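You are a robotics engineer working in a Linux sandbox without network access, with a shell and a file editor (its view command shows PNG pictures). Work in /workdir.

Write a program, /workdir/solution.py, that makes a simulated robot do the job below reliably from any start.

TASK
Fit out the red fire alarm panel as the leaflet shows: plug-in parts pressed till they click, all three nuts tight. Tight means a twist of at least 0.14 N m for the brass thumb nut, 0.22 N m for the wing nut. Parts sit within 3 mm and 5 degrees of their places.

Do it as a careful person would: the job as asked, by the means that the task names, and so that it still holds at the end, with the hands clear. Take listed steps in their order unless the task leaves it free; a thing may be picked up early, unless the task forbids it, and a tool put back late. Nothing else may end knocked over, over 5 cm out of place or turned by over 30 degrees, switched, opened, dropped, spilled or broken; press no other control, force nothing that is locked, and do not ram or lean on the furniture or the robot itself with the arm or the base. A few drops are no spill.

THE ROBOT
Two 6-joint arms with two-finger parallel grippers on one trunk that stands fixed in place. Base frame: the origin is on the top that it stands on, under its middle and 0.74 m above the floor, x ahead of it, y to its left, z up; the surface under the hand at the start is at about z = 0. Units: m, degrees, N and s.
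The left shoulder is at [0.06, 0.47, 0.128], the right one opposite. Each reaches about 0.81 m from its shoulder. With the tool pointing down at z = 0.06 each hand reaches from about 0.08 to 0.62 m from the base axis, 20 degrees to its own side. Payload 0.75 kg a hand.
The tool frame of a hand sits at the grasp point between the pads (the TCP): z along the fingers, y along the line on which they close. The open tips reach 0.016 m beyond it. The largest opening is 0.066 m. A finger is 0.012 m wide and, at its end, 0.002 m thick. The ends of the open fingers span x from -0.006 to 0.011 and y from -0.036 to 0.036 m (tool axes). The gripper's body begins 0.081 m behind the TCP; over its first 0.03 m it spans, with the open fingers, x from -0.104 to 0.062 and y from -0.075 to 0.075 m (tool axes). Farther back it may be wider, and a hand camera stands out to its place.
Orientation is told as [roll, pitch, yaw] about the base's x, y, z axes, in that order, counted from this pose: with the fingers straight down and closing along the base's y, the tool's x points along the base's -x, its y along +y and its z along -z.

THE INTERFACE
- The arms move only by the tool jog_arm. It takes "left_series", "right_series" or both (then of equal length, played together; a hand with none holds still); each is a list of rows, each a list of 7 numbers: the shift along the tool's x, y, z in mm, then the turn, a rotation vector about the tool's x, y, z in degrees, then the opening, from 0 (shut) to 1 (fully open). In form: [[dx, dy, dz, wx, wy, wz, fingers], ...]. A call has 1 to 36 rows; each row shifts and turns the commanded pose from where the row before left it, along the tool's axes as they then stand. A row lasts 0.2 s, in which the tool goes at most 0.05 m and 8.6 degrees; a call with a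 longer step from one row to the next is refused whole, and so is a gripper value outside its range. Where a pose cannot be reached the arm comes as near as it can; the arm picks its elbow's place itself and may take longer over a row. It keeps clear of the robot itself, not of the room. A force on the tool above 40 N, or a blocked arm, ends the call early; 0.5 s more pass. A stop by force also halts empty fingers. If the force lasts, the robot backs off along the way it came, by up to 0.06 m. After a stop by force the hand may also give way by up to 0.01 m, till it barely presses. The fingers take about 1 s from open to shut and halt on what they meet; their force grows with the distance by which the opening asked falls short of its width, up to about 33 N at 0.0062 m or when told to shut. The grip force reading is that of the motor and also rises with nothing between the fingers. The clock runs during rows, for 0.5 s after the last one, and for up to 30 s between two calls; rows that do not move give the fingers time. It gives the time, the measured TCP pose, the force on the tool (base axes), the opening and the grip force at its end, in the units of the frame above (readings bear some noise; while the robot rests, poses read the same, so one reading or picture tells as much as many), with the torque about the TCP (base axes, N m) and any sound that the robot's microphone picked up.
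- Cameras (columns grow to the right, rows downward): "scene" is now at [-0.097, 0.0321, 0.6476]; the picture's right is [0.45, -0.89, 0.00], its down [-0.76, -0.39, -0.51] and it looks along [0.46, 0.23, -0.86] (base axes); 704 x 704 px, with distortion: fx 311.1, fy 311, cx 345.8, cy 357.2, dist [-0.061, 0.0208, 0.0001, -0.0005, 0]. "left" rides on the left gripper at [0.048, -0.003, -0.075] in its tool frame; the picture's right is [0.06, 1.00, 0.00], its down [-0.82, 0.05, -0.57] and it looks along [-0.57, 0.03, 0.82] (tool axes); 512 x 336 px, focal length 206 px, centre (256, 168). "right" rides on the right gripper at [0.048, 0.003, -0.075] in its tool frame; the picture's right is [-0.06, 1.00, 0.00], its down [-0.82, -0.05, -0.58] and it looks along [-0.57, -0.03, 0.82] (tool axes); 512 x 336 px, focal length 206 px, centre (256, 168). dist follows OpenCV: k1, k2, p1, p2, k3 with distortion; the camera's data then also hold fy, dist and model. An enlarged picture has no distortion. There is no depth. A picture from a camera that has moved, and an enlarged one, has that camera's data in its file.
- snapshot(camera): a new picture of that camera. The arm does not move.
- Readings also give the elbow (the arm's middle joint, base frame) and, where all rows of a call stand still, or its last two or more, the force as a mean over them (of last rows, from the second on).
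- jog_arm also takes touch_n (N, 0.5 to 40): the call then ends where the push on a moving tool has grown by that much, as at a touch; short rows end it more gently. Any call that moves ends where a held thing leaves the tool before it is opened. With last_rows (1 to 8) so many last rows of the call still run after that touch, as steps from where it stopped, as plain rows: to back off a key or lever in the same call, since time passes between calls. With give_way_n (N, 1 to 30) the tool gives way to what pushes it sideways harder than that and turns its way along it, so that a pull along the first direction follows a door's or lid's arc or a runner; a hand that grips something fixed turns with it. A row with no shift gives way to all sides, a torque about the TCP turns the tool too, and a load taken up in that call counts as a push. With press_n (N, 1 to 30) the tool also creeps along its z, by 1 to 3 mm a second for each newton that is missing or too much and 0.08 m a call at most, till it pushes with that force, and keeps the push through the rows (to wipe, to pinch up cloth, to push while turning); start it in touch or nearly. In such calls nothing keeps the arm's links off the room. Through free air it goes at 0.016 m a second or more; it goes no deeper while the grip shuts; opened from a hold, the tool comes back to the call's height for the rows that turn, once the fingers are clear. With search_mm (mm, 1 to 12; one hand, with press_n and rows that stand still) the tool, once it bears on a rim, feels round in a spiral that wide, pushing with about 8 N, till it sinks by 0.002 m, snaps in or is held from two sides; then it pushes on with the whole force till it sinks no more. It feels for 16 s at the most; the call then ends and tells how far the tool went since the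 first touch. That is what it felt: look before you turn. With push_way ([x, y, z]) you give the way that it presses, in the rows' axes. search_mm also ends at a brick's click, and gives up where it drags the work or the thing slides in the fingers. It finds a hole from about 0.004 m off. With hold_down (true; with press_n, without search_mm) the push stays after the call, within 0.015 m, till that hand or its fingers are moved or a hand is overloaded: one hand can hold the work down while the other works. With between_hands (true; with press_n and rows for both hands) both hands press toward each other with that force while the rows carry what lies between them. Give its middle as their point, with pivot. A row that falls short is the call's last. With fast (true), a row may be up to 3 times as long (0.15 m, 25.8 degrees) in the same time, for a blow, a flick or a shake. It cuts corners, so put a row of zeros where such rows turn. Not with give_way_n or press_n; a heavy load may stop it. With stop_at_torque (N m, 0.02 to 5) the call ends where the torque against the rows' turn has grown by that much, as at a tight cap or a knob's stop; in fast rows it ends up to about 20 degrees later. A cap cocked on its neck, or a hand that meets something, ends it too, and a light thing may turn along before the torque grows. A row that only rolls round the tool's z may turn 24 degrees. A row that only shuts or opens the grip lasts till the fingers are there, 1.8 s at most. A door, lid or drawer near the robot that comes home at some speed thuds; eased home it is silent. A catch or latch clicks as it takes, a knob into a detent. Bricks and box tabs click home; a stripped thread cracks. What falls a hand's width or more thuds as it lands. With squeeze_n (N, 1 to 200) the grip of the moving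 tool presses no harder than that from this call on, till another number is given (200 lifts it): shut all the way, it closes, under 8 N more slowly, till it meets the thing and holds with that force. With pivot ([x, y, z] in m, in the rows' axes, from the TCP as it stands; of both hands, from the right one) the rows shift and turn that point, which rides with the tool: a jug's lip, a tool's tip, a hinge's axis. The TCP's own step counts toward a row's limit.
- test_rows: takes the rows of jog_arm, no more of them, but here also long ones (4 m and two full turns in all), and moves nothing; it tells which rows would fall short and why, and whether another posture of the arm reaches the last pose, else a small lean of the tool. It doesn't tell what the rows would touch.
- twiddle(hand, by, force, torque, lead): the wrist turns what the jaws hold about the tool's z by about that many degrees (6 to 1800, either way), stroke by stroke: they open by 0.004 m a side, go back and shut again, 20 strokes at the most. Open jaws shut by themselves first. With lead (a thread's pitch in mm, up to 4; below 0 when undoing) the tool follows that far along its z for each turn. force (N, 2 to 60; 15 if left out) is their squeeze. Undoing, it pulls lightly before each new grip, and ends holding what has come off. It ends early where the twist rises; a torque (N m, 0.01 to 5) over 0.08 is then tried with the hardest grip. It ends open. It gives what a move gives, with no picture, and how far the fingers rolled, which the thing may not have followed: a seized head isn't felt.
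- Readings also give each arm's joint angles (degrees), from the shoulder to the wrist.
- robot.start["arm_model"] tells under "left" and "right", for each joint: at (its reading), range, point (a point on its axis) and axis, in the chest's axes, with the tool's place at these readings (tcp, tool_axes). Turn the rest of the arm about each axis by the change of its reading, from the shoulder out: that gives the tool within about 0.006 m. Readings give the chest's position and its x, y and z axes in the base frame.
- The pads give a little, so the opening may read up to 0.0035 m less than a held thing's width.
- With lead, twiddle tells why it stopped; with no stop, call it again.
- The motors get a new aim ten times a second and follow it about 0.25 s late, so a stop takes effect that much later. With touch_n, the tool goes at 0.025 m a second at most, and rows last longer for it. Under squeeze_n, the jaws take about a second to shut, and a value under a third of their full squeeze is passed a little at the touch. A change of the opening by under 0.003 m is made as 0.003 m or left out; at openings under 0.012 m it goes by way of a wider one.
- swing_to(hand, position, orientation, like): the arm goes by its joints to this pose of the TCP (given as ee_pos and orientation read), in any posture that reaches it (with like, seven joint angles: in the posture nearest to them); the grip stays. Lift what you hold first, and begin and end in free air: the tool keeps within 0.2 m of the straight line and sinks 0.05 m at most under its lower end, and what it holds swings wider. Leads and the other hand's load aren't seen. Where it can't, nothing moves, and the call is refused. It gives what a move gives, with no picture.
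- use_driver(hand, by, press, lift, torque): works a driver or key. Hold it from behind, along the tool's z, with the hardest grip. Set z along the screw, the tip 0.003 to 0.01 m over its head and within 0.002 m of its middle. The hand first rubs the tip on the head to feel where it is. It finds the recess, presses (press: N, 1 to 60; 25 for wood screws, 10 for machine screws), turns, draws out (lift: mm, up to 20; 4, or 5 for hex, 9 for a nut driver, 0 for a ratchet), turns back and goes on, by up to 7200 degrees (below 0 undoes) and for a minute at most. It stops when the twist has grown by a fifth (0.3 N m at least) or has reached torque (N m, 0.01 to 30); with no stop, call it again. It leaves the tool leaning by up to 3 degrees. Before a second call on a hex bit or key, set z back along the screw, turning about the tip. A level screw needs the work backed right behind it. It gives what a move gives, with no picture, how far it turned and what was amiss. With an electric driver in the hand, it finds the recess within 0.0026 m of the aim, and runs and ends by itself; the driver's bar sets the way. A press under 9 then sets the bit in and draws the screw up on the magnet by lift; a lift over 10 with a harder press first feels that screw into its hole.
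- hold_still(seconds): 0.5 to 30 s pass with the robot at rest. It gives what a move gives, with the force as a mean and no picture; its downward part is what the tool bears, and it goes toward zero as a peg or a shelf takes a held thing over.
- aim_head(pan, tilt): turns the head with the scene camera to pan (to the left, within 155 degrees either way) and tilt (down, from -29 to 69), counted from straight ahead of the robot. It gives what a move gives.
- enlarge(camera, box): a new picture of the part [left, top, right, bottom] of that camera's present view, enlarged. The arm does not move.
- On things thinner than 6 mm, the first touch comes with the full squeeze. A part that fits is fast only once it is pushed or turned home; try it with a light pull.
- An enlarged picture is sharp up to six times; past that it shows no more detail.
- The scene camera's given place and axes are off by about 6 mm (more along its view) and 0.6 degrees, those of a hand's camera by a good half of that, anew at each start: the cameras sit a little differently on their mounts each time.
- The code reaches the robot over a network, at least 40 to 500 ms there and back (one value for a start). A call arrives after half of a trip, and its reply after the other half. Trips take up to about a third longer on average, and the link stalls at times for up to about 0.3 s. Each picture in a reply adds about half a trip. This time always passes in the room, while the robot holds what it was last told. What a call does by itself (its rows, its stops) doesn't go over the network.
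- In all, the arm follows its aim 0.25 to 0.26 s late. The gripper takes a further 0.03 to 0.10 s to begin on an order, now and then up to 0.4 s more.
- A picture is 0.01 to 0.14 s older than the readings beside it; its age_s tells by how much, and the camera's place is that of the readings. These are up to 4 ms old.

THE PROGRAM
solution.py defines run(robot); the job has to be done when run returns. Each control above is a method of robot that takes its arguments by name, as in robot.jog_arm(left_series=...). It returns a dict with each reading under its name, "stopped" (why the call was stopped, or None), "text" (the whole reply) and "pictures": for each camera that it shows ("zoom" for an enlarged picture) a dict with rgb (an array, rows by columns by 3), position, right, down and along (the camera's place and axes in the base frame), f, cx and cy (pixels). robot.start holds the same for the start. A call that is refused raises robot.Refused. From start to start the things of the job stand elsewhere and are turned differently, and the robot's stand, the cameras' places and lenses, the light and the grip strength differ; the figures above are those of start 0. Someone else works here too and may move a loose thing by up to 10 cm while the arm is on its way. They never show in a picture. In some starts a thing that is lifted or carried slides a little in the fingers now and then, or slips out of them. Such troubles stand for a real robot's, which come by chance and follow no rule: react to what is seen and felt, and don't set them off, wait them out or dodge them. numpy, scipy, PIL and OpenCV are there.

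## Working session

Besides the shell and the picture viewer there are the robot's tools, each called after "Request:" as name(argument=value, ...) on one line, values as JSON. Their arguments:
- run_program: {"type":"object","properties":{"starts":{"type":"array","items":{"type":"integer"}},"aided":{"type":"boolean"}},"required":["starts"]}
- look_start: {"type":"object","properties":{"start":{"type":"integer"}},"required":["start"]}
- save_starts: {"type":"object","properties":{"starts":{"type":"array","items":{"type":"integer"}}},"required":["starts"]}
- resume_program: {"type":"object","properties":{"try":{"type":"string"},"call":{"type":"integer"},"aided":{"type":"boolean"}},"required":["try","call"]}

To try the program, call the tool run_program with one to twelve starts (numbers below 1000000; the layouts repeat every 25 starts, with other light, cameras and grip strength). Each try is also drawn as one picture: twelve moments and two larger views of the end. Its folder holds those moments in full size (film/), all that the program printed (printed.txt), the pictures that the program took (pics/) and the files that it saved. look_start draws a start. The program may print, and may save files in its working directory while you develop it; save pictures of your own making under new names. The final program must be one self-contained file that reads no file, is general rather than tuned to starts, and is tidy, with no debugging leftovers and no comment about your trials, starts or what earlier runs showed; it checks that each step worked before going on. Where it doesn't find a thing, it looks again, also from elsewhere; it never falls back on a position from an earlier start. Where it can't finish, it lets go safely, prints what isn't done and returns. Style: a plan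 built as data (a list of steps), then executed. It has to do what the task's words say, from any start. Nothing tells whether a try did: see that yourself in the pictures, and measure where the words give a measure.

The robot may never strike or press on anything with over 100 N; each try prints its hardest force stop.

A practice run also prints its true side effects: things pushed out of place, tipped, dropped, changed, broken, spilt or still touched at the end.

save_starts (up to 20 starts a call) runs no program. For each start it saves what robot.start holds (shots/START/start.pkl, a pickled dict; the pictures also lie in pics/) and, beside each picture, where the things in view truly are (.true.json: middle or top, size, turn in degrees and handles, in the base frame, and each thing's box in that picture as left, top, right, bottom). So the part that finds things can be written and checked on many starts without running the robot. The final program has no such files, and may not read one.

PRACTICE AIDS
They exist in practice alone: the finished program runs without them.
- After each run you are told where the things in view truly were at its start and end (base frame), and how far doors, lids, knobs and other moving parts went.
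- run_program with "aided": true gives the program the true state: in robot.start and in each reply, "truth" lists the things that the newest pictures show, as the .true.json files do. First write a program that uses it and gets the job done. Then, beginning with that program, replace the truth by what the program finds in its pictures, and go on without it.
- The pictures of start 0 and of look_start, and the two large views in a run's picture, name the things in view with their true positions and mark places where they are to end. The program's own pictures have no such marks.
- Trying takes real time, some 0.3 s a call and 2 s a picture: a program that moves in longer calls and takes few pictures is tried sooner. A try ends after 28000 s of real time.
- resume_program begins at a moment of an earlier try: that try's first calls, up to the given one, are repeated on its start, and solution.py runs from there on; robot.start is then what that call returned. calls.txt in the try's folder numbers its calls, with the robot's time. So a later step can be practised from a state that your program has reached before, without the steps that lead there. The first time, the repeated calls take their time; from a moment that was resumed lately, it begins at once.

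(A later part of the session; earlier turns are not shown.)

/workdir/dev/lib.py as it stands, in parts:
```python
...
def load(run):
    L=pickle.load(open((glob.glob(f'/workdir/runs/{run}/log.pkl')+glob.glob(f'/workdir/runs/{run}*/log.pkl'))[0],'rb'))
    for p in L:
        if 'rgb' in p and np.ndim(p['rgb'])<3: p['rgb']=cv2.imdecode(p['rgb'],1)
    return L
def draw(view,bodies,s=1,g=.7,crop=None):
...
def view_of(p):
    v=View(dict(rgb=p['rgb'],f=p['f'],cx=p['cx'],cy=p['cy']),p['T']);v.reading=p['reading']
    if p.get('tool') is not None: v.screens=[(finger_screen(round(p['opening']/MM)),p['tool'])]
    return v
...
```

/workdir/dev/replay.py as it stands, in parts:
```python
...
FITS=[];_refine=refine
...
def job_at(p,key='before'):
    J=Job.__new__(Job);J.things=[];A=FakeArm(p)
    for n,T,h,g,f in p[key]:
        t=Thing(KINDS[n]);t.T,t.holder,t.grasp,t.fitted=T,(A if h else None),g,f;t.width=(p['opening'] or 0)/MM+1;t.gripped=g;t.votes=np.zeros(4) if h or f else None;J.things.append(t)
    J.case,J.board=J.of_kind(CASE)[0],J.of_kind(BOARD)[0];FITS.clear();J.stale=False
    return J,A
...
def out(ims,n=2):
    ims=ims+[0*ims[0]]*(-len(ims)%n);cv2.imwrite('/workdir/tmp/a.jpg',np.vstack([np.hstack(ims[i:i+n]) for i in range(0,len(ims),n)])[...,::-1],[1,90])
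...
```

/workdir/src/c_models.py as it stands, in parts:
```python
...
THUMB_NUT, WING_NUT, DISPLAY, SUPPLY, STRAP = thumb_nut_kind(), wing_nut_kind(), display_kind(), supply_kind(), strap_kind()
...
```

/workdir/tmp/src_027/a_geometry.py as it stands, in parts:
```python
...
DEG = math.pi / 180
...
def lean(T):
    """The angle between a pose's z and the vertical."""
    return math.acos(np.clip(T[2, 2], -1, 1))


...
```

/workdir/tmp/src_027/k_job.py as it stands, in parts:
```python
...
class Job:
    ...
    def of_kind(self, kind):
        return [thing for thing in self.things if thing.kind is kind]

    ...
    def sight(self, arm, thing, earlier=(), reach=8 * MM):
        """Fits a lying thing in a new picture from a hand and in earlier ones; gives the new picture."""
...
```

View /workdir/tmp/a.jpg

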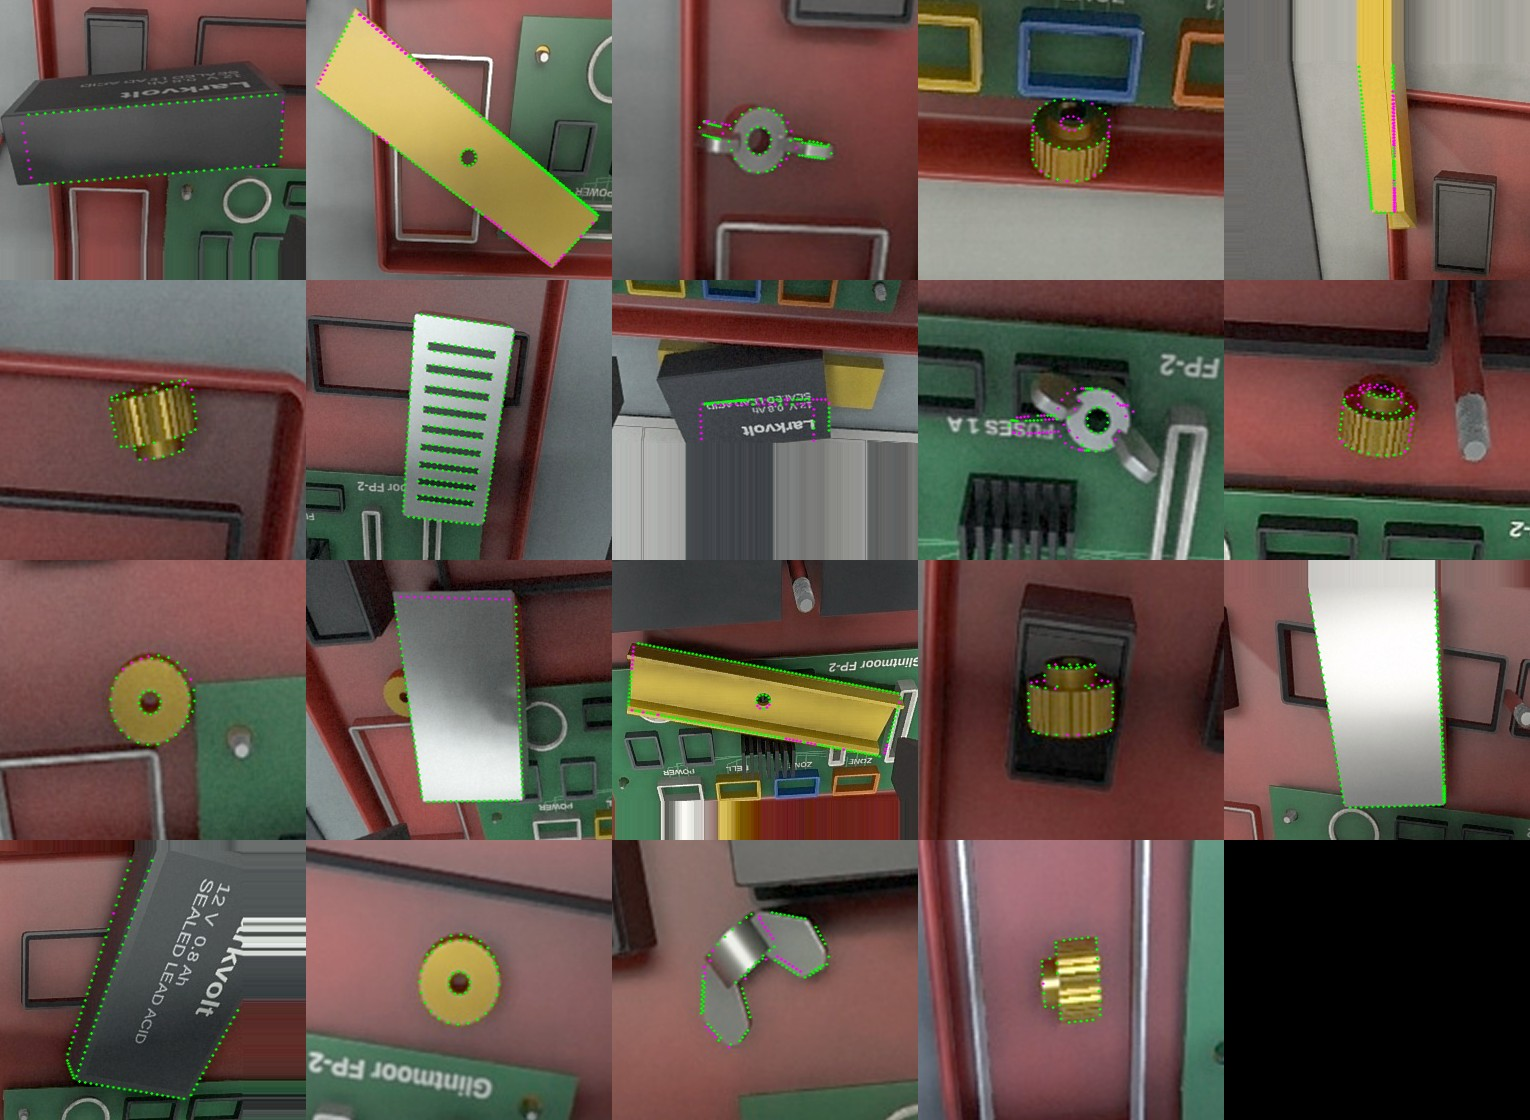

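```bash
cd /workdir && awk '/DROP battery/{f=1} /STEP 18/{f=0} f' runs/030_start202/trace.txt | grep -v "swing" | sed 's/stopped in row \([0-9]*\).*/STOP\1/' | cut -c1-130 | sed -n 8,90p | grep -v " n=1 \|recover"
```

```text
   247s l n=5 d=[-0.2 -0.1 30.9] err=[-0.2 -0.1  0.9  0.  -0.   0.2] F=[-0.9 -0.9 -8.1]   
   249s l n=8 d=[ 46.9  52.3 -21.9] err=[-0.3 -0.8  0.5  0.1 -0.3 -0. ] F=[10.3 -7.2  0.8]   
  panel #54 [(0.56, 659), (0.63, 472)] [ 1.5  0.9  0.6 -0.2  0.1  0. ]
TROUBLE the battery is not in its seat #54 [0.68, 0.26]
   254s l n=5 d=[-0.5  0.4 30.7] err=[-0.5  0.4  0.7  0.1  0.1  0. ] F=[-0.1 -1.5 -9.1]   
 route battery l seat  cost 1.0 w=25 cpu 27
 * examine
   256s l n=2 d=[  1.2  -1.  -28.2] err=[-0.7 -0.1 -0.1 -0.1  0.1 -0.1] F=[ 0.3 -0.7  4.7]   
TROUBLE the battery is not where it was #56 [0.41, 0.39, 0.38, 0.65]
   262s l n=5 d=[-0.1 -0.2 29.9] err=[-0.1 -0.2 -0.1  0.1  0.1  0. ] F=[ 1.6  0.6 -8.9]   
 * survey
   267s l n=19 d=[-81.  172.7 164.4] err=[-0.  -1.1  0.4  0.2  0.1 -0.1] F=[ 1.6 -1.3 -7.9]   
 survey #66 missing []
 route battery l seat  cost 0.9 w=25 cpu 34
 * examine
   288s l n=9 d=[ 184.3   -3.5 -208.5] err=[ 1.  -0.2 -1.6 -0.   0.1 -0. ] F=[1.3 0.9 4.9]   
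  sight #68 [0.63, 0.64, 0.63, 0.66] [ 0.8 -1.5  1.2 -0.3  0.8 -0.2] at [457.7 549.9  30.9] low -0.1
 route battery l seat  cost 0.8 w=25 cpu 36
 * pick
   294s l n=7 d=[33.2 61.1  1.5] err=[-0.6 -0.5 -0.1  0.  -0.1  0.1] F=[2.3 0.6 5.4]   
  sight #69 [0.75, 0.75, 0.75, 0.72] [-0.2 -0.6  0.1  0.   0.1  0. ] at [457.6 549.3  31.1] low 0.1
   297s l n=3 d=[ 0.2 -0.5 -9.5] err=[-0.2 -0.   0.7  0.  -0.1  0.1] F=[2.6 1.1 5.4]   
  sight #70 [0.75, 0.72] [ 0.  -0.   0.1  0.   0.   0. ] at [457.6 549.3  31.1] low 0.1
   grip 0 -> 24.7 27.0 moved [-0.1 -0.  -0.5 -0.1  0.1  0.1] 
   306s l n=5 d=[-0.6  0.4 37.1] err=[-0.6  0.4 -2.9  0.1  0.5 -0.2] F=[ -0.9  -0.9 -11.4]   
  held #71 [0.87] [ 0.3  0.   0.1  0.   0.3 -0.2] o=24.7
 route battery l seat  cost 0.2 w=25 cpu 36
 * insert
   313s l n=26 d=[-181.8 -281.5   62.9] err=[ 0.9 -0.7 -2.7  0.1  0.3 -0.1] F=[ 1.  -1.2  2.5]   
   !! STOP6
   317s l n=6 d=[ -0.2  -0.2 -37.4] err=[-0.3 -0.6 24.6 -0.6 -0.8 -0.1] F=[-4.6  5.8 -7.7]  STOP6
TROUBLE the left arm was stopped: STOP6
   grip 0 -> 24.7 26.3 moved [ 0.1 -0.1  0.2  0.  -0.   0. ] 
   322s l n=5 d=[-0.2  0.1 27. ] err=[-0.2  0.1 -3.   0.2  0.2 -0. ] F=[  0.1  -2.3 -11.7]   
 route battery l seat  cost 1.8 w=25 cpu 37
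 * insert
   324s l n=2 d=[-0.   0.1  5. ] err=[-0.   0.1 -3.   0.2  0.3  0.1] F=[  0.8  -0.7 -12.1]   
   330s l n=25 d=[ 0.6 16.3  7.3] err=[-0.5  0.1  0.1  0.4 -0.1 -0.3] F=[10.2 -7.3  0.1]   
   !! STOP6
   333s l n=6 d=[  3.7  -4.3 -41.8] err=[ 3.4 -3.8 21.7 -1.3 -1.3  0.5] F=[-4.4  2.6 -4.9]  STOP6
TROUBLE the left arm was stopped: STOP6
   grip 0 -> 24.7 27.0 moved [-0.1  0.3  0.1  0.1  0.  -0.1] 
   338s l n=5 d=[-0.8  1.5 26.6] err=[-0.8  1.5 -3.4  0.1  0.4 -0.2] F=[  1.5  -2.1 -13. ]   
 route battery l seat  cost 4.2 w=25 cpu 37
 * insert
   340s l n=2 d=[-0.9  1.1  5.5] err=[-0.9  1.1 -2.5  0.6  0.1 -0. ] F=[  1.7  -0.5 -12.2]   
   346s l n=27 d=[ -3.  -16.7   8.9] err=[-0.7 -1.9 -1.2 -0.   0.5 -0. ] F=[-6.6  9.1 -7.9]   
   !! STOP7
   350s l n=6 d=[  2.1  -0.3 -43.3] err=[ 1.7 -1.3 18.9 -0.7 -0.9 -0.5] F=[-0.8 -0.1  2.3]  STOP7
TROUBLE the left arm was stopped: STOP7
   grip 0 -> 24.7 27.4 moved [-0.  -0.1 -0.  -0.1  0.  -0. ] 
   356s l n=5 d=[-0.1 -0.1 28.6] err=[-0.1 -0.1 -1.4  0.2  0.1  0.2] F=[  1.7   0.  -11.9]   
FAILED 16
 * set_down
   358s l n=3 d=[-0.5  0.2 13.7] err=[-0.5  0.2 -2.3  0.2  0.3  0.1] F=[  0.5  -0.2 -11.8]   
   361s l n=10 d=[-190.1  -84.4  -70.7] err=[ 2.2 -2.4 -0.6  0.1 -0.1 -0. ] F=[ 0.7 -1.7  2.1]   
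  held #72 [0.51, 0.29, 0.31, 0.33, 0.32, 0.4] [ 3.4  0.  -4.7 -0.2  6.1  1.1] o=24.7
   364s l n=4 d=[ -3.    4.6 -26.5] err=[ 0.5  0.4 -1.2  0.3 -0.3 -0.1] F=[  2.2 -13.7  -4.8]   
  let go [ 0.   0.  -2.  -0.1 -0.   0.5]
   grip 32 -> 31.6 0.0 moved [ 0.2 -0.1 -0.  -0.1  0.1  0.3] 
```

```bash
cd /workdir && cat > tmp/t73.py <<'EOF'
exec(open('/workdir/dev/replay.py').read())
L=load('030_start208');ims=[]
for i in (86,88,89,94):
    p=L[i];J,A=job_at(p);t=J.of_kind(STRAP)[0];t.examined=i!=88
    try: J.sight(A,t,reach=.014 if i==88 else .008)
    except Trouble as e: print(e)
    print(i,[(round(f.score,2),f.count) for f in FITS],t.T is not None and (t.middle*1000,lean(t.T)/DEG))
    ims.append(draw(view_of(p),[(t.shape,t.T)] if t.T is not None else []))
out(ims)
EOF
python3 tmp/t73.py; sed -n '/^def levelled/,/^$/p' src/a_geometry.py; grep -h "  sight #" runs/02[569]_start*/trace.txt | awk '{print $NF}' | sort -n | awk '{a[NR]=$1} END{print NR, a[1],a[int(NR*.002)],a[int(NR*.01)],a[int(NR*.05)],a[int(NR*.5)]}'
```

```text
the strap is not where it was
86 [(0.07, 147), (0.07, 283), (0.07, 122), (0.12, 236), (0.07, 145), (0.09, 102), (0.12, 218), (0.08, 143), (0.08, 100), (0.1, 51), (0.09, 55), (0.16, 154), (0.08, 211), (0.08, 193), (0.1, 121), (0.06, 139)] (array([500.359, 140.186,   6.016]), 0.12023455458787453)
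the strap is not where it was
88 [(0.14, 285), (0.15, 273), (0.16, 290), (0.11, 350), (0.11, 350), (0.08, 326), (0.09, 326), (0.21, 202), (0.27, 203), (0.25, 230), (0.29, 214), (0.35, 174), (0.3, 193), (0.32, 185), (0.28, 220)] False
89 [(0.42, 86), (0.42, 86), (0.43, 83), (0.48, 117), (0.47, 122), (0.48, 117), (0.51, 113), (0.5, 111), (0.48, 117), (0.62, 119), (0.62, 118), (0.34, 98), (0.64, 76), (0.4, 116), (0.63, 112)] (array([480.646, 216.376,   2.206]), 24.49284930743091)
94 [(0.56, 186), (0.56, 186), (0.49, 188)] (array([478.728, 219.548,   5.03 ]), 27.195470910509194)
def levelled(T):
    """A pose turned the least that makes one of its axes upright."""
    axis = T[:3, np.abs(T[2, :3]).argmax()]
    tip = np.cross(axis * np.sign(axis[2]), UP)
    return nudged(T, np.r_[0, 0, 0, unit(tip) * math.asin(min(norm(tip), 1))])

3434 -18.0 -4.7 -2.9 -1.6 0.0
```

View /workdir/tmp/a.jpg

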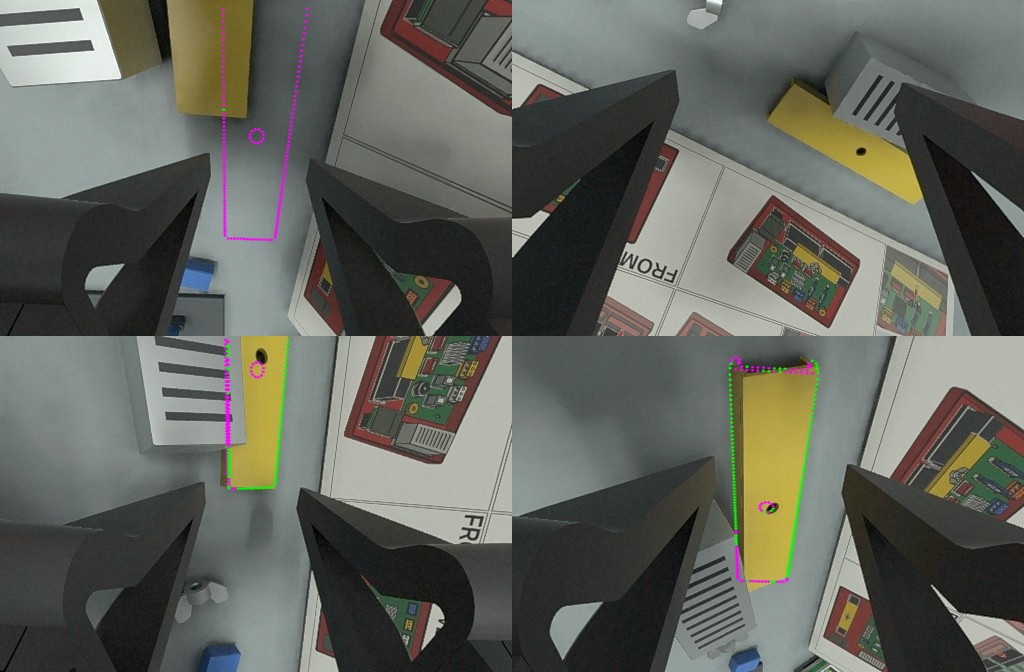

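```bash
cd /workdir; ls src dev; wc -l src/*.py; cat src/*.py > solution.py; python3 -c "import ast;ast.parse(open('solution.py').read())"; cat src/k_job.py
```

```text
dev:
base.py
crop.py
e1.py
e10.py
e11.py
e12.py
e13.py
e14.py
e15.py
e2.py
e3.py
e4.py
e5.py
e6.py
e7.py
e8.py
e9.py
ed.py
extra.pkl
fit0.py
helpers.py
lib.py
maps.py
models0.py
models1.py
models2.py
mont.py
replay.py
show.py
smap.py
t1.py
t2.py
t_find.py
t_lag.py
t_marks.py
t_plan.py
t_survey.py
tags.py
trace.py
x17.py
x18.py
x19.py
x20.py
x24.py
x30.py

src:
a_geometry.py
b_solids.py
c_models.py
d_vision.py
e_kinematics.py
f_arm.py
g_calibration.py
h_clearance.py
i_survey.py
j_planning.py
k_job.py
l_plan.py
   109 src/a_geometry.py
   102 src/b_solids.py
   240 src/c_models.py
   367 src/d_vision.py
    46 src/e_kinematics.py
   282 src/f_arm.py
   142 src/g_calibration.py
    64 src/h_clearance.py
   255 src/i_survey.py
   444 src/j_planning.py
   678 src/k_job.py
    41 src/l_plan.py
  2770 total
# ---------------------------------------------------------------------------
# The job: skills for one part at a time, and what to do when one of them fails.
# ---------------------------------------------------------------------------

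SCENERY = (CASE, NEIGHBOUR, LEAFLET, BOARD, MAT, REST)
SEARCH_ORDER = (*SCENERY, STRAP, BATTERY, BATTERY, SUPPLY, DISPLAY, BLUE_PLUG, CARD, CARD, ORANGE_PLUG, YELLOW_PLUG, FUSE, FUSE,
                THUMB_NUT, THUMB_NUT, WHITE_PLUG, BUZZER, RELAY, RELAY, WING_NUT)
LOOKOUTS = tuple(np.array([x, y, 0]) for x in (0.38, 0.25, 0.51, 0.12, 0.62) for y in (0, -0.38, 0.38))
MOST_MOVES, MOST_MISHAPS, MOST_STROKES = 60, 15, 30
TIGHT_MARGINS = ((2, 0.17), (7, 0.1))    # so many readings in a row are to be so much over the twist that is asked
SWIVELS = ((0.55, (0, -8, 8, -18, 18, -30, 30), 5 * MM, 0.1), (0.33, range(45, 330, 15), 8 * MM, 0.15))
FLIPS = (np.eye(4), turn(z=math.pi), turn(y=math.pi), turn(x=math.pi))


class Job:
    def __init__(self, robot):
        self.robot, self.head = robot, Head(robot)
        self.arms = [Arm(robot, side) for side in ("left", "right")]
        self.things = [Thing(kind) for kind in SEARCH_ORDER]
        self.case, self.stale = self.of_kind(CASE)[0], False
        self.case.fitted = True

    def of_kind(self, kind):
        return [thing for thing in self.things if thing.kind is kind]

    def others(self, thing):
        return [other for other in self.things if other is not thing]

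    def held_by(self, arm):
        return next((thing for thing in self.things if thing.holder is arm), None)

    def around(self, thing, point=None):
        return bodies_near(self.others(thing), thing.middle if point is None else point)

    def nearest_arm(self, point):
        return min(self.arms, key=lambda arm: norm(arm.shoulder[:3, 3] - point))

    def other_arm(self, arm):
        return self.arms[1 - self.arms.index(arm)]

    def seat(self, step):
        return self.of_kind(step.base)[0].T @ shift(*np.multiply(step.place, MM))

    def sits(self, T, step):
        """Whether a part in this pose is in its seat, though it may not be home yet."""
        off = inverse(self.seat(step)) @ T
        square = step.twist or (off @ step.kind.likenesses)[:, 0, 0].max() > math.cos(6 * DEG)
        return square and norm(off[:2, 3]) < 3 * MM and off[2, 3] < step.entered * MM and lean(T) < (6 if step.twist or step.clicks else 3.5) * DEG

    def move_panel(self, step):
        for thing in self.things:
            thing.T = step @ thing.T if thing.fitted else thing.T

    # Moving ------------------------------------------------------------------

    def travel(self, arm, goal, jaws=None):
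        """Takes a hand to a pose; out of a tight place and into one it goes slowly and straight."""
        load, fixed = self.held_by(arm), obstacles(self.things)
        if np.isnan(joint_angles(arm.shoulder, goal)).any():
            raise Trouble(f"out of the {arm.side} arm's reach")
        own = carried_blocks(arm, jaws or arm.opening, load)
        if rise := headroom(arm, arm.tool, own, fixed):
            arm.slide(shift(z=rise) @ arm.tool, stride=0.015)
        arm.jaws, above = jaws or arm.jaws, shift(z=(rise := headroom(arm, goal, own, fixed))) @ goal
        try:
            arm.go(travel_path(arm, q := joint_angles(arm.shoulder, above), own, fixed))
            arm.swing(q)
            if rise:
                arm.settle(above, 1.2 * MM)
                arm.slide(goal, stride=0.015)
        except Trouble:
            if load is None or arm.holds(load.width):
                arm.shunned.append(goal)
            raise

    def park(self, arm):
        goal = pose((0.24, math.copysign(0.5, arm.shoulder[1, 3]), 0.3), TOOL_DOWN)
        if not arm.is_at(goal, 0.02):
            self.travel(arm, goal)

    def use(self, arm):
        """Clears the other arm away."""
        self.park(self.other_arm(arm))
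        return arm

    # Looking -----------------------------------------------------------------

    def survey(self, kinds=SEARCH_ORDER):
        """Checks from the head where the loose things are, and looks for those that are not there."""
        for arm in self.arms:
            self.park(arm)
        survey, self.stale = Survey(self.head.survey(), self.things), False
        if not self.case.examined:
            self.find_panel(survey)
        loose = [t for t in self.things if t.kind in kinds and not t.holder and not t.fitted]
        for thing in placed(loose):
            survey.confirm(thing)
        for anywhere in (False, True):
            for thing in loose:
                if thing.T is None:
                    survey.find(thing, survey.GOOD if anywhere or thing.kind in SCENERY else survey.SURE, anywhere)
        return survey

    def find_panel(self, survey):
        """Finds the case; if it has been shifted, so has all that is in it."""
        found = Thing(CASE)
        Survey(survey.views, []).find(found, survey.GOOD)
        if self.case.T is None:
            self.case.T = found.T
        elif found.T is not None and found.T[:3, 0] @ self.case.T[:3, 0] > 0.7:
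            self.move_panel(upright(found.T, self.case.T[2, 3]) @ inverse(upright(self.case.T)))
        self.case.examined = self.case.T is not None

    def seek(self, thing):
        """Looks for a thing with a hand's camera where it was last seen, then from the head, then all over the bench."""
        if thing.last_seen is not None:
            self.look_round(thing, thing.last_seen[:3, 3] * (1, 1, 0))
        if thing.T is None:
            survey = self.survey()
            if thing.T is None:
                survey.find(thing, survey.FAIR, True, tries=32)
        for spot in LOOKOUTS:
            if thing.T is None:
                self.look_round(thing, spot + (0, self.case.T[1, 3], 0))
        if thing.T is None:
            raise Trouble(f"no {thing.kind.name} is in sight")

    def look_round(self, thing, spot):
        arm = self.nearest_arm(spot)
        if (goal := overlook(arm, spot, self.things)) is not None:
            self.travel(self.use(arm), goal, FULL_OPENING)
            survey = Survey([arm.look(spot + y * goal[:3, 1], 0.09) for y in (0, -0.14, 0.14)], self.things)
            survey.find(thing, survey.FAIR, True)

    def find_case(self):
        """Starts the calibration with the case as the head sees it."""
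        views = self.survey(SCENERY[:3]).views
        if self.case.T is None:
            raise Trouble("the panel case is not in sight")
        calibration = Calibration([*self.arms, self.head], upright(self.case.T, 0))
        for view in sorted(views, key=lambda v: norm(v.pixels(self.case.middle) - v.centre)):
            if view.inside(view.pixels(apply(calibration.case, CASE.shape.points))).mean() > 0.3:
                calibration.sight_case(self.head, view, CASE.shape)
        return calibration

    def prepare(self):
        """Finds the case, calibrates the cameras and the arms on it, and then finds everything else."""
        calibration = self.find_case()
        for arm in self.arms:
            self.calibrate(self.use(arm), calibration)
        self.case.T = calibration.case
        for thing in self.others(self.case):
            thing.T = None
        self.survey()
        for thing in self.things:
            if thing.T is None and thing.kind.grips:
                with contextlib.suppress(Trouble):
                    self.seek(thing)
        return True

    def calibrate(self, arm, calibration):
        unseen = blocks(np.eye(4), spans([span(400, 0, 700, 2000, 0, 90)]))
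        arm.jaws = FULL_OPENING
        for q in calibration.best_postures(arm, outlooks(arm, calibration.case), 7):
            with contextlib.suppress(Trouble):
                arm.go(travel_path(arm, q, carried_blocks(arm, arm.jaws, None), np.vstack([obstacles(self.things), unseen])))
                calibration.sight_case(arm, arm.look(self.case.middle, 0.26), CASE.shape)
        views, openings = [], []
        for jaws in (0.05, 0.03, 0.012):
            arm.grip(jaws)
            views.append(arm.look(apply(arm.tool, (0, 0, 5 * MM)), 0.026))
            openings.append(arm.opening)
        calibration.sight_fingers(arm, views, openings)
        arm.jaws = FULL_OPENING

    def sight(self, arm, thing, earlier=(), reach=8 * MM):
        """Fits a lying thing in a new picture from a hand and in earlier ones; gives the new picture."""
        kind, others, ground = thing.kind, self.around(thing), ground_at(self.others(thing), thing.middle)
        view = arm.look(thing.middle, norm(kind.size) / 2 + reach + 8 * MM)
        views, spreads = [*earlier, view], (7, 3.5, 1.8, 1.0)
        tips = 3 * DEG if kind is BOARD or kind.size.max() < 0.07 else DEG
        stiffness = doubt((5 * MM, 5 * MM, 2 * MM), (tips, tips, 10 * DEG))

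        def settle(shape, T):
            found = refine(views, shape, T, stiffness, others, spreads)
            return Fit(found.T, found.score - borrowed(view, shape, found.T, others))

        def best(shape, poses, keep):
            starts = [T for _, T in search(view, shape, poses, reach, others, 0.6 * MM, keep)]
            return max((settle(shape, T) for T in starts), key=lambda f: f.score, default=Fit(thing.T))

        def put_down(T):
            middle = apply(T, kind.middle)
            height = apply(kind.resting(T, 0, 0, ground), kind.middle)[2]
            return kind.resting(T, *view.on_level(view.pixels(middle), height)[:2], ground)

        if apply(thing.T, kind.corners)[:, 2].min() < -MM:
            thing.T = put_down(thing.T)
        fit = settle(thing.shape, thing.T)
        if fit.score < 0.6 or not earlier:
            turns = (0,) if kind.turns > 2 and lean(thing.T) < 0.5 else (0, -6, 6)
            poses = [nudged(thing.T, np.r_[0, 0, 0, 0, 0, a * DEG], thing.middle) for a in turns]
            fit = max(fit, best(thing.shape, poses, 2), key=lambda f: f.score - 0.03 * (f is not fit))
        if fit.score < (0.4 if thing.examined else 0.55) and kind not in SUPPORTS:
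            poses = [kind.resting(turn(z=a * DEG) @ rest, *thing.middle[:2], ground) for rest in kind.rests
                     for a in range(0, 180 if kind.marked else 360, 12)]
            anew = best(kind.shape, poses, 6)
            if anew.score < 0.55:
                anew = fit_leaning(view, kind.shape, anew, functools.partial(settle, kind.shape), others, 0.6 * MM)
            if anew.score > fit.score + 0.08:
                fit, thing.votes, thing.examined = anew, None, False
        flat, lowest = put_down(levelled(fit.T)), apply(fit.T, kind.corners)[:, 2].min() - ground
        level = norm(difference(flat, fit.T) * (0, 0, 25, 1, 1, 0)) < 9 * DEG
        if level or 0 < lowest < 5 * MM:
            stiffness = doubt((5 * MM, 5 * MM, 0.2 * MM), (0.2 * DEG, 0.2 * DEG, 10 * DEG))
            flat = settle(thing.shape, flat if level else put_down(fit.T))
            fit = max(fit, flat, key=lambda f: f.score + (0.1 if kind is WING_NUT else 0.05) * (f is flat))
        if fit.score < (0.3 if earlier else 0.5 if kind in (BATTERY, SUPPLY, DISPLAY) else 0.36):
            thing.doubt()
            self.stale |= thing.T is None
            raise Trouble(f"the {kind.name} is not where it was")
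        thing.T = fit.T
        return view

    def tell_way_up(self, thing, view, T):
        """Adds what a view shows of a block's marks to what earlier ones did; gives the turn that its pose then needs."""
        if not thing.kind.marked or (thing.kind is BATTERY and abs(T[2, 1]) < 0.7):
            return FLIPS[0]
        middle, others = pose(thing.kind.middle), self.around(thing, apply(T, thing.kind.middle))
        flips = [middle @ flip @ inverse(middle) for flip in FLIPS]
        votes = np.array([mark_evidence(view, thing.kind.close, T @ flip, others) for flip in flips])
        best = votes.argmax() if thing.votes is None else ((votes := votes + 0.75 * thing.votes) + (0.03, 0, 0, 0)).argmax()
        thing.votes = votes[np.arange(4) ^ best]
        return flips[best] if best else FLIPS[0]

    def face(self, arm, thing, near):
        """Takes a hand, this one if it can, to where it sees a thing well; gives that hand's arm."""
        for arm, near in ((arm, near), (other := self.other_arm(arm), other.joints)):
            if (goal := viewpoint(arm, thing, self.others(thing), near)) is not None:
                self.travel(self.use(arm), goal, FULL_OPENING)
                return arm
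        raise Trouble(f"the {thing.kind.name} cannot be looked at")

    def examine(self, arm, thing, near):
        """Looks at a thing aslant, for its exact place, its way up and the places of its neighbours."""
        arm = self.face(arm, thing, near)
        wide, surroundings = arm.look(), thing.blocks[None] + np.r_[0, 0, 0, [0.04] * 3, [0] * 9]
        for other in placed(self.others(thing)):
            if not other.fitted and clearance(surroundings, other.blocks)[0] < 0:
                stiffness = doubt((4 * MM, 4 * MM, 0.5 * MM), (0.5 * DEG, 0.5 * DEG, 2 * DEG))
                for _, T in search(wide, other.shape, [other.T], 9 * MM, self.around(other), keep=1):
                    fit = refine([wide], other.shape, T, stiffness, self.around(other), guess=other.T)
                    other.T = fit.T if fit.score > 0.45 and fit.count > 25 else other.T
        view = self.sight(arm, thing, reach=0.014)
        thing.T, thing.examined = thing.T @ self.tell_way_up(thing, view, thing.T), True

    def sight_held(self, arm, thing, view):
        """Fits the held thing, which may have slid along the pads or swivelled between them; gives the fit's score."""
        tool, before = arm.tool, thing.grasp

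        def along_pads(grasp):
            return tool @ nudged(thing.gripped, difference(grasp, thing.gripped) * (1, 0, 1, 0, 1, 0))

        guess, others, pads = along_pads(before), self.around(thing, tool[:3, 3]), tool @ pose((PAD_MIDDLE, 0, TIP - 2 * MM))
        stiffness = doubt((2 * MM, 0.6 * MM, 2 * MM), (2 * DEG, 4 * DEG, 1.5 * DEG), tool)
        fit = first = refine([view], thing.shape, tool @ before, stiffness, others, (5, 2.5, 1.3, 0.9), guess)
< truncated lines 341-452 >
...arm.slide(goal(above + 3 * MM))
        self.sight(arm, thing, views)
        if has_changed():
            return
        arm.shunned.append(goal())
        self.reach_round(arm, thing, route.width, goal(), above)
        if (thing.kind is CARD and bottom > -1.6 * MM) or (thing.kind is WING_NUT and lean(thing.T) > 0.5):
            arm.touch_down(2 * MM - min(bottom, 0))
            arm.relax()
        self.close_on(arm, thing, route.width, 30 if route.askew else 5)
        miss = difference(inverse(arm.tool) @ thing.T, route.grasp) * (1, route.askew, 1, 0, 1, 0)
        thing.holder, thing.gripped, thing.grasp, thing.failures = arm, route.grasp, nudged(route.grasp, miss), 0
        thing.askew, thing.width = route.askew, round(arm.opening / MM) + 2 if route.askew else route.width
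        arm.slide(shift(z=HOVER) @ arm.tool, stride=0.015, learn=False)
        self.look_at_held(arm, thing)
        arm.shunned.pop()

    def reach_round(self, arm, thing, width, goal, above):
        """Lowers the open fingers round a thing, the more carefully the less room they leave."""
        arm.clicked, spare = False, np.clip(arm.jaws / MM - width, 2.8, SPARE_OPENING) * MM
        arm.lower(goal, above, 0.16 * spare, stride=spare)
        miss = difference(goal, arm.tool)[:3]
        if miss[2] < -2.5 * MM or (np.abs(miss @ goal[:3, :3]) > np.array([4, 3.5, 5]) * MM).any():
            raise Trouble(f"the fingers did not get round the {thing.kind.name}")

    def close_on(self, arm, thing, width, leeway=5):
        jaws = arm.jaws
        arm.grip(0)
        if not arm.holds(width, leeway):
            arm.grip(jaws)
            thing.examined = False
            raise Trouble(f"the fingers missed the {thing.kind.name}")

    def let_go(self, arm, thing, T):
        arm.relax()
        arm.grip(opening_for(thing.width) * MM)
        thing.T, thing.holder = T, None
        arm.slide(raised(arm.tool, HOVER), stride=0.015, learn=False)

    def set_down(self, thing, station):
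        arm = thing.holder
        self.travel(arm, shift(z=0.03) @ station @ inverse(thing.grasp))
        self.look_at_held(arm, thing)
        goal = station @ inverse(thing.grasp)
        arm.slide(shift(z=8 * MM) @ goal)
        arm.lower(shift(z=-1.8 * MM) @ goal, 5 * MM, 2 * MM, stride=3.5 * MM)
        if thing.askew or thing.failures or thing.kind is WING_NUT or np.abs(station[2, :3]).max() < 0.999:
            thing.examined, thing.votes = False, None
        if station[2, 2] > 0.5:
            station = thing.kind.resting(levelled(station), *station[:2, 3], ground_at(self.things, station[:3, 3]))
        self.let_go(arm, thing, shift(*(arm.tool @ thing.grasp)[:2, 3] - station[:2, 3]) @ station)

    def height(self, thing, step):
        """How far the held part still is over its seat."""
        return (thing.holder.tool @ thing.grasp)[2, 3] - self.seat(step)[2, 3]

    def enter(self, thing, step, turned):
        """Guides a held part into the mouth of its seat, and lowers it till it meets something."""
        arm, mouth = thing.holder, step.depth * MM

        def goal(height):
            return shift(z=height) @ self.seat(step) @ turned @ inverse(thing.grasp)

        def bottom():
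            return (arm.tool @ thing.grasp)[:3, 3]

        def look(beyond, earlier=()):
            view = self.look_at_held(arm, thing, beyond, step.twist)
            if not earlier and (flip := self.tell_way_up(thing, view, arm.tool @ thing.grasp)) is not FLIPS[0]:
                thing.grasp, thing.gripped, thing.T = thing.grasp @ flip, thing.gripped @ flip, thing.T @ flip
                raise Trouble(f"the {thing.kind.name} is held the wrong way round")
            view.screens.append((thing.shape, arm.tool @ thing.grasp))
            if not step.on_tall_stud:
                self.sight_panel([*earlier, view], step)
            return view

        def is_in(slack=0.0):
            deep = self.height(thing, step) < max(step.entered * MM, 0.4 * mouth) + slack
            return arm.clicked or (deep and norm((bottom() - self.seat(step)[:3, 3])[:2]) < 3.5 * MM)

        if step.on_tall_stud:
            self.sight_stud(arm, thing, step, goal(mouth + 0.022))
            arm.slide(goal(mouth + 0.018))
        else:
            self.travel(arm, goal(mouth + 0.022))
        first = look(0.03)
        arm.slide(goal(mouth + 7 * MM))
        for _ in range(3):
            look(0.015, [first])
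            if arm.is_at(goal(self.height(thing, step)), 1.8 * MM, bottom()):
                break
            arm.settle(goal(mouth + 7 * MM), MM, bottom(), tries=2)
        arm.lower(goal(mouth - 2 * MM), 3.5 * MM, 0.45 * MM, bottom)
        arm.touch_down(self.height(thing, step) + 0.5 * MM)
        if not is_in():
            arm.feel_round()
            arm.touch_down(self.height(thing, step) + 0.5 * MM)
        if not arm.clicked:
            self.look_at_held(arm, thing, strict=step.twist)
        if not is_in(MM * step.clicks):
            raise Trouble(f"the {thing.kind.name} did not enter its seat")

    def snap_in(self, thing, step):
        """Presses a held part home; one that does not click is left to the fingertips only if it stands straight in its socket."""
        arm = thing.holder
        arm.press_home()
        if not arm.clicked:
            self.look_at_held(arm, thing)
            if self.height(thing, step) < -2 * MM or not self.sits(arm.tool @ thing.grasp, step):
                raise Trouble(f"the {thing.kind.name} went awry in its socket")

    def insert(self, thing, step, turned):
        arm = thing.holder
        arm.clicked, thing.failures = False, thing.failures + 1
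        thing.bound_for = shift(z=step.entered / 2 * MM) @ self.seat(step) @ turned
        try:
            self.enter(thing, step, turned)
            if step.clicks:
                self.snap_in(thing, step)
        except Trouble:
            if not (step.clicks and arm.clicked):
                raise
        height = self.height(thing, step) if step.twist else 2 * MM * (step.clicks and not arm.clicked)
        thing.fitted, thing.failures = True, 0
        self.let_go(arm, thing, shift(z=height) @ self.seat(step) @ turned)
        if not step.twist and not step.clicks:
            self.sight_seated(arm, thing, step, last_look=False)
        thing.secured = arm.clicked if step.clicks else not step.twist

    def secure(self, thing, step):
        """Tightens a nut, presses a plug-in part home, or looks whether another part sits well."""
        if step.twist:
            self.tighten(thing, step)
        elif step.clicks:
            self.push_home(thing, step)
        else:
            arm = self.nearest_arm(thing.middle)
            self.sight_seated(self.face(arm, thing, arm.joints), thing, step)
        thing.secured = True

    def push_home(self, thing, step):
        """Presses with the fingertips on a part that stands in its socket; one that will not click is taken out again."""
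        thing.failures += 1
        if thing.failures > 2:
            thing.fitted, thing.examined = False, False
            raise Trouble(f"the {thing.kind.name} is stuck in its socket")
        arm, tool = fingertip_on(self.arms, self.others(thing), thing)
        self.travel(self.use(arm), shift(z=0.02) @ thing.T @ tool, 0.04)
        self.sight_seated(arm, thing, step)
        arm.grip(0)
        arm.clicked = False
        arm.slide(shift(z=8 * MM) @ thing.T @ tool)
        arm.lower(thing.T @ tool, 4 * MM, 0.7 * MM, lambda: apply(arm.tool, (PAD_MIDDLE, 0, TIP)))
        with contextlib.suppress(Trouble):
            arm.touch_down(6 * MM)
            arm.press_home()
        arm.relax()
        arm.slide(shift(z=HOVER) @ arm.tool, stride=0.015, learn=False)
        if not arm.clicked:
            raise Trouble(f"the {thing.kind.name} did not click")
        thing.T = pose(self.seat(step)[:3, 3], thing.T)

    def tighten(self, nut, step):
        """Runs a nut down its stud by rolls of the wrist, till the twist is well over what is asked."""
        wrench = Wrench(self.arms, self.others(nut), nut)
        arm, jaws, was_tight = self.use(wrench.arm), opening_for(wrench.sweep) * MM, False
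        self.travel(arm, shift(z=0.025) @ wrench.start(), jaws)
        for _ in range(MOST_STROKES):
            self.sight_seated(arm, nut, step)
            goal = wrench.start()
            arm.roll(joint_angles(arm.shoulder, goal)[5] - arm.joints[5])
            if arm.tool[2, 3] - goal[2, 3] < 0.01:
                arm.settle(goal, 0.9 * MM, tries=3)
            self.reach_round(arm, nut, wrench.width, goal, 0.012)
            self.close_on(arm, nut, wrench.width)
            first, near_seat = arm.joints[5], was_tight or nut.T[2, 3] - self.seat(step)[2, 3] < 1.8 * MM
            arm.press(8 if near_seat else 3)
            was_tight = self.wind(arm, wrench, 5 * DEG if near_seat else 15 * DEG, step.twist)
            turned = arm.joints[5] - first
            nut.T, nut.wound = nut.T @ turn(z=-turned) @ shift(z=-0.9 * MM * turned / 2 / math.pi), True
            arm.relax()
            arm.grip(jaws)
            if was_tight and near_seat:
                return arm.slide(shift(z=HOVER) @ arm.tool, stride=0.015, learn=False)
        raise Trouble(f"the {nut.kind.name} does not get tight")

    def wind(self, arm, wrench, stride, twist):
        """Rolls on to the end of a stroke; tells whether the nut got tight on the way."""
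        while wrench.last - arm.joints[5] > 4 * DEG:
            if not arm.roll(min(wrench.last - arm.joints[5], MOST_ROWS * stride), stride, stop_at_torque=0.12):
                twists = []
                while len(twists) < 6 or (len(twists) < 30 and np.mean(twists[-3:]) > 0.15 and arm.joints[5] < wrench.last + 4 * DEG):
                    if not arm.holds(wrench.width):
                        raise Trouble(f"the fingers slipped off the {wrench.nut.kind.name}")
                    arm.roll(1.5 * DEG)
                    twists.append(arm.twist)
                    if any(sum(twists[-count:]) / count > twist + margin for count, margin in TIGHT_MARGINS):
                        return True
        return False

    def recover(self):
        """Lifts the hands clear after a mishap, and takes note of what they no longer hold."""
        for arm in self.arms:
            thing = self.held_by(arm)
            with contextlib.suppress(Trouble, self.robot.Refused):
                if thing:
                    arm.grip(0)
                    if not arm.holds(thing.width):
                        self.note_fall(arm, thing)
                elif arm.jaws == 0:
                    arm.grip(min(arm.opening + SPARE_OPENING * MM, FULL_OPENING))
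                if arm.tool[2, 3] < 0.15:
                    arm.relax()
                    arm.follow(arm.line(shift(z=0.03) @ arm.tool, stride=0.01), learn=False)

    def note_fall(self, arm, thing):
        """A thing that has left the fingers counts as last seen beneath them, or as in its seat till that is looked at."""
        T = arm.tool @ thing.grasp
        middle = apply(T, thing.kind.middle)
        thing.last_seen = thing.kind.resting(levelled(T), *middle[:2], ground_at(self.others(thing), middle))
        thing.fitted = thing.bound_for is not None and norm((T - thing.bound_for)[:2, 3]) < 0.015
        thing.holder, thing.T, thing.misses = None, thing.bound_for if thing.fitted else None, []
        arm.grip(opening_for(thing.width) * MM)

    # One step of the plan ----------------------------------------------------

    def route(self, step):
        """The best route for a part that will do for a step, or else for one that is in its way."""
        def plan(thing, seat=None, things=self.things, askew=False):
            return Route(self.arms, things, thing, seat, step.tilt_cost, askew)

        seat = shift(z=4 * MM * bool(step.twist)) @ self.seat(step)
        if held := next((t for t in self.things if t.holder), None):
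            route = plan(held, seat) if held.kind is step.kind and held.failures < 3 else None
            return route if route and route.works else plan(held)
        parts = [t for t in self.of_kind(step.kind) if not t.fitted]
        for part in parts:
            if part.T is None:
                self.seek(part)
        route = min((plan(t, seat) for t in parts), key=lambda r: (r.cost - 3 * r.thing.examined, r.thing.examined))
        if route.works or not route.thing.examined:
            return route
        for thing in parts:
            if (route := plan(thing, seat, askew=True)).works:
                return route
            for other in sorted(placed(self.others(thing)), key=lambda t: norm(t.middle - thing.middle))[:5]:
                if other.kind.grips and not other.fitted and plan(thing, seat, self.others(other), True).works:
                    if (route := plan(other, askew=True)).works:
                        return route
        for thing in parts:
            thing.examined, self.stale = False, True
            thing.doubt()
        raise Trouble(f"no way to handle the {step.kind.name}")

    def advance(self, step):
        """Does the next piece of a step; tells whether the step is then done."""
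        for thing in self.of_kind(step.kind):
            if thing.fitted and not thing.secured:
                self.secure(thing, step)
                return True
        if self.stale:
            self.survey()
        route = self.route(step)
        thing = route.thing
        if not thing.examined:
            arm = route.arm if route.works else self.nearest_arm(thing.middle)
            self.examine(arm, thing, joint_angles(arm.shoulder, thing.T @ inverse(route.grasp)) if route.works else arm.joints)
            thing.fitted = thing.kind is step.kind and thing.failures < 3 and self.sits(thing.T, step)
        elif not thing.holder:
            self.use(route.arm)
            self.pick(thing, route)
        elif route.station is not None:
            self.set_down(thing, route.next_pose())
        else:
            self.insert(thing, step, pose(axes=inverse(self.seat(step)) @ route.next_pose()))
        return thing.secured

    def persist(self, work):
        """Calls on a piece of work till it tells that it is done, recovering from what goes wrong; tells whether it got done."""
        mishaps = 0
        for _ in range(MOST_MOVES):
            try:
                if work():
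                    return True
            except Exception as trouble:
                print(f"Mishap: {trouble}.")
                self.recover()
                if (mishaps := mishaps + 1) == MOST_MISHAPS:
                    break
        return False

    def withdraw(self):
        """Sets down what the hands still hold, and takes them clear of the work."""
        for thing in self.things:
            if thing.holder:
                self.set_down(thing, Route(self.arms, self.things, thing).next_pose())
        for arm in self.arms:
            self.park(arm)
        return True
```

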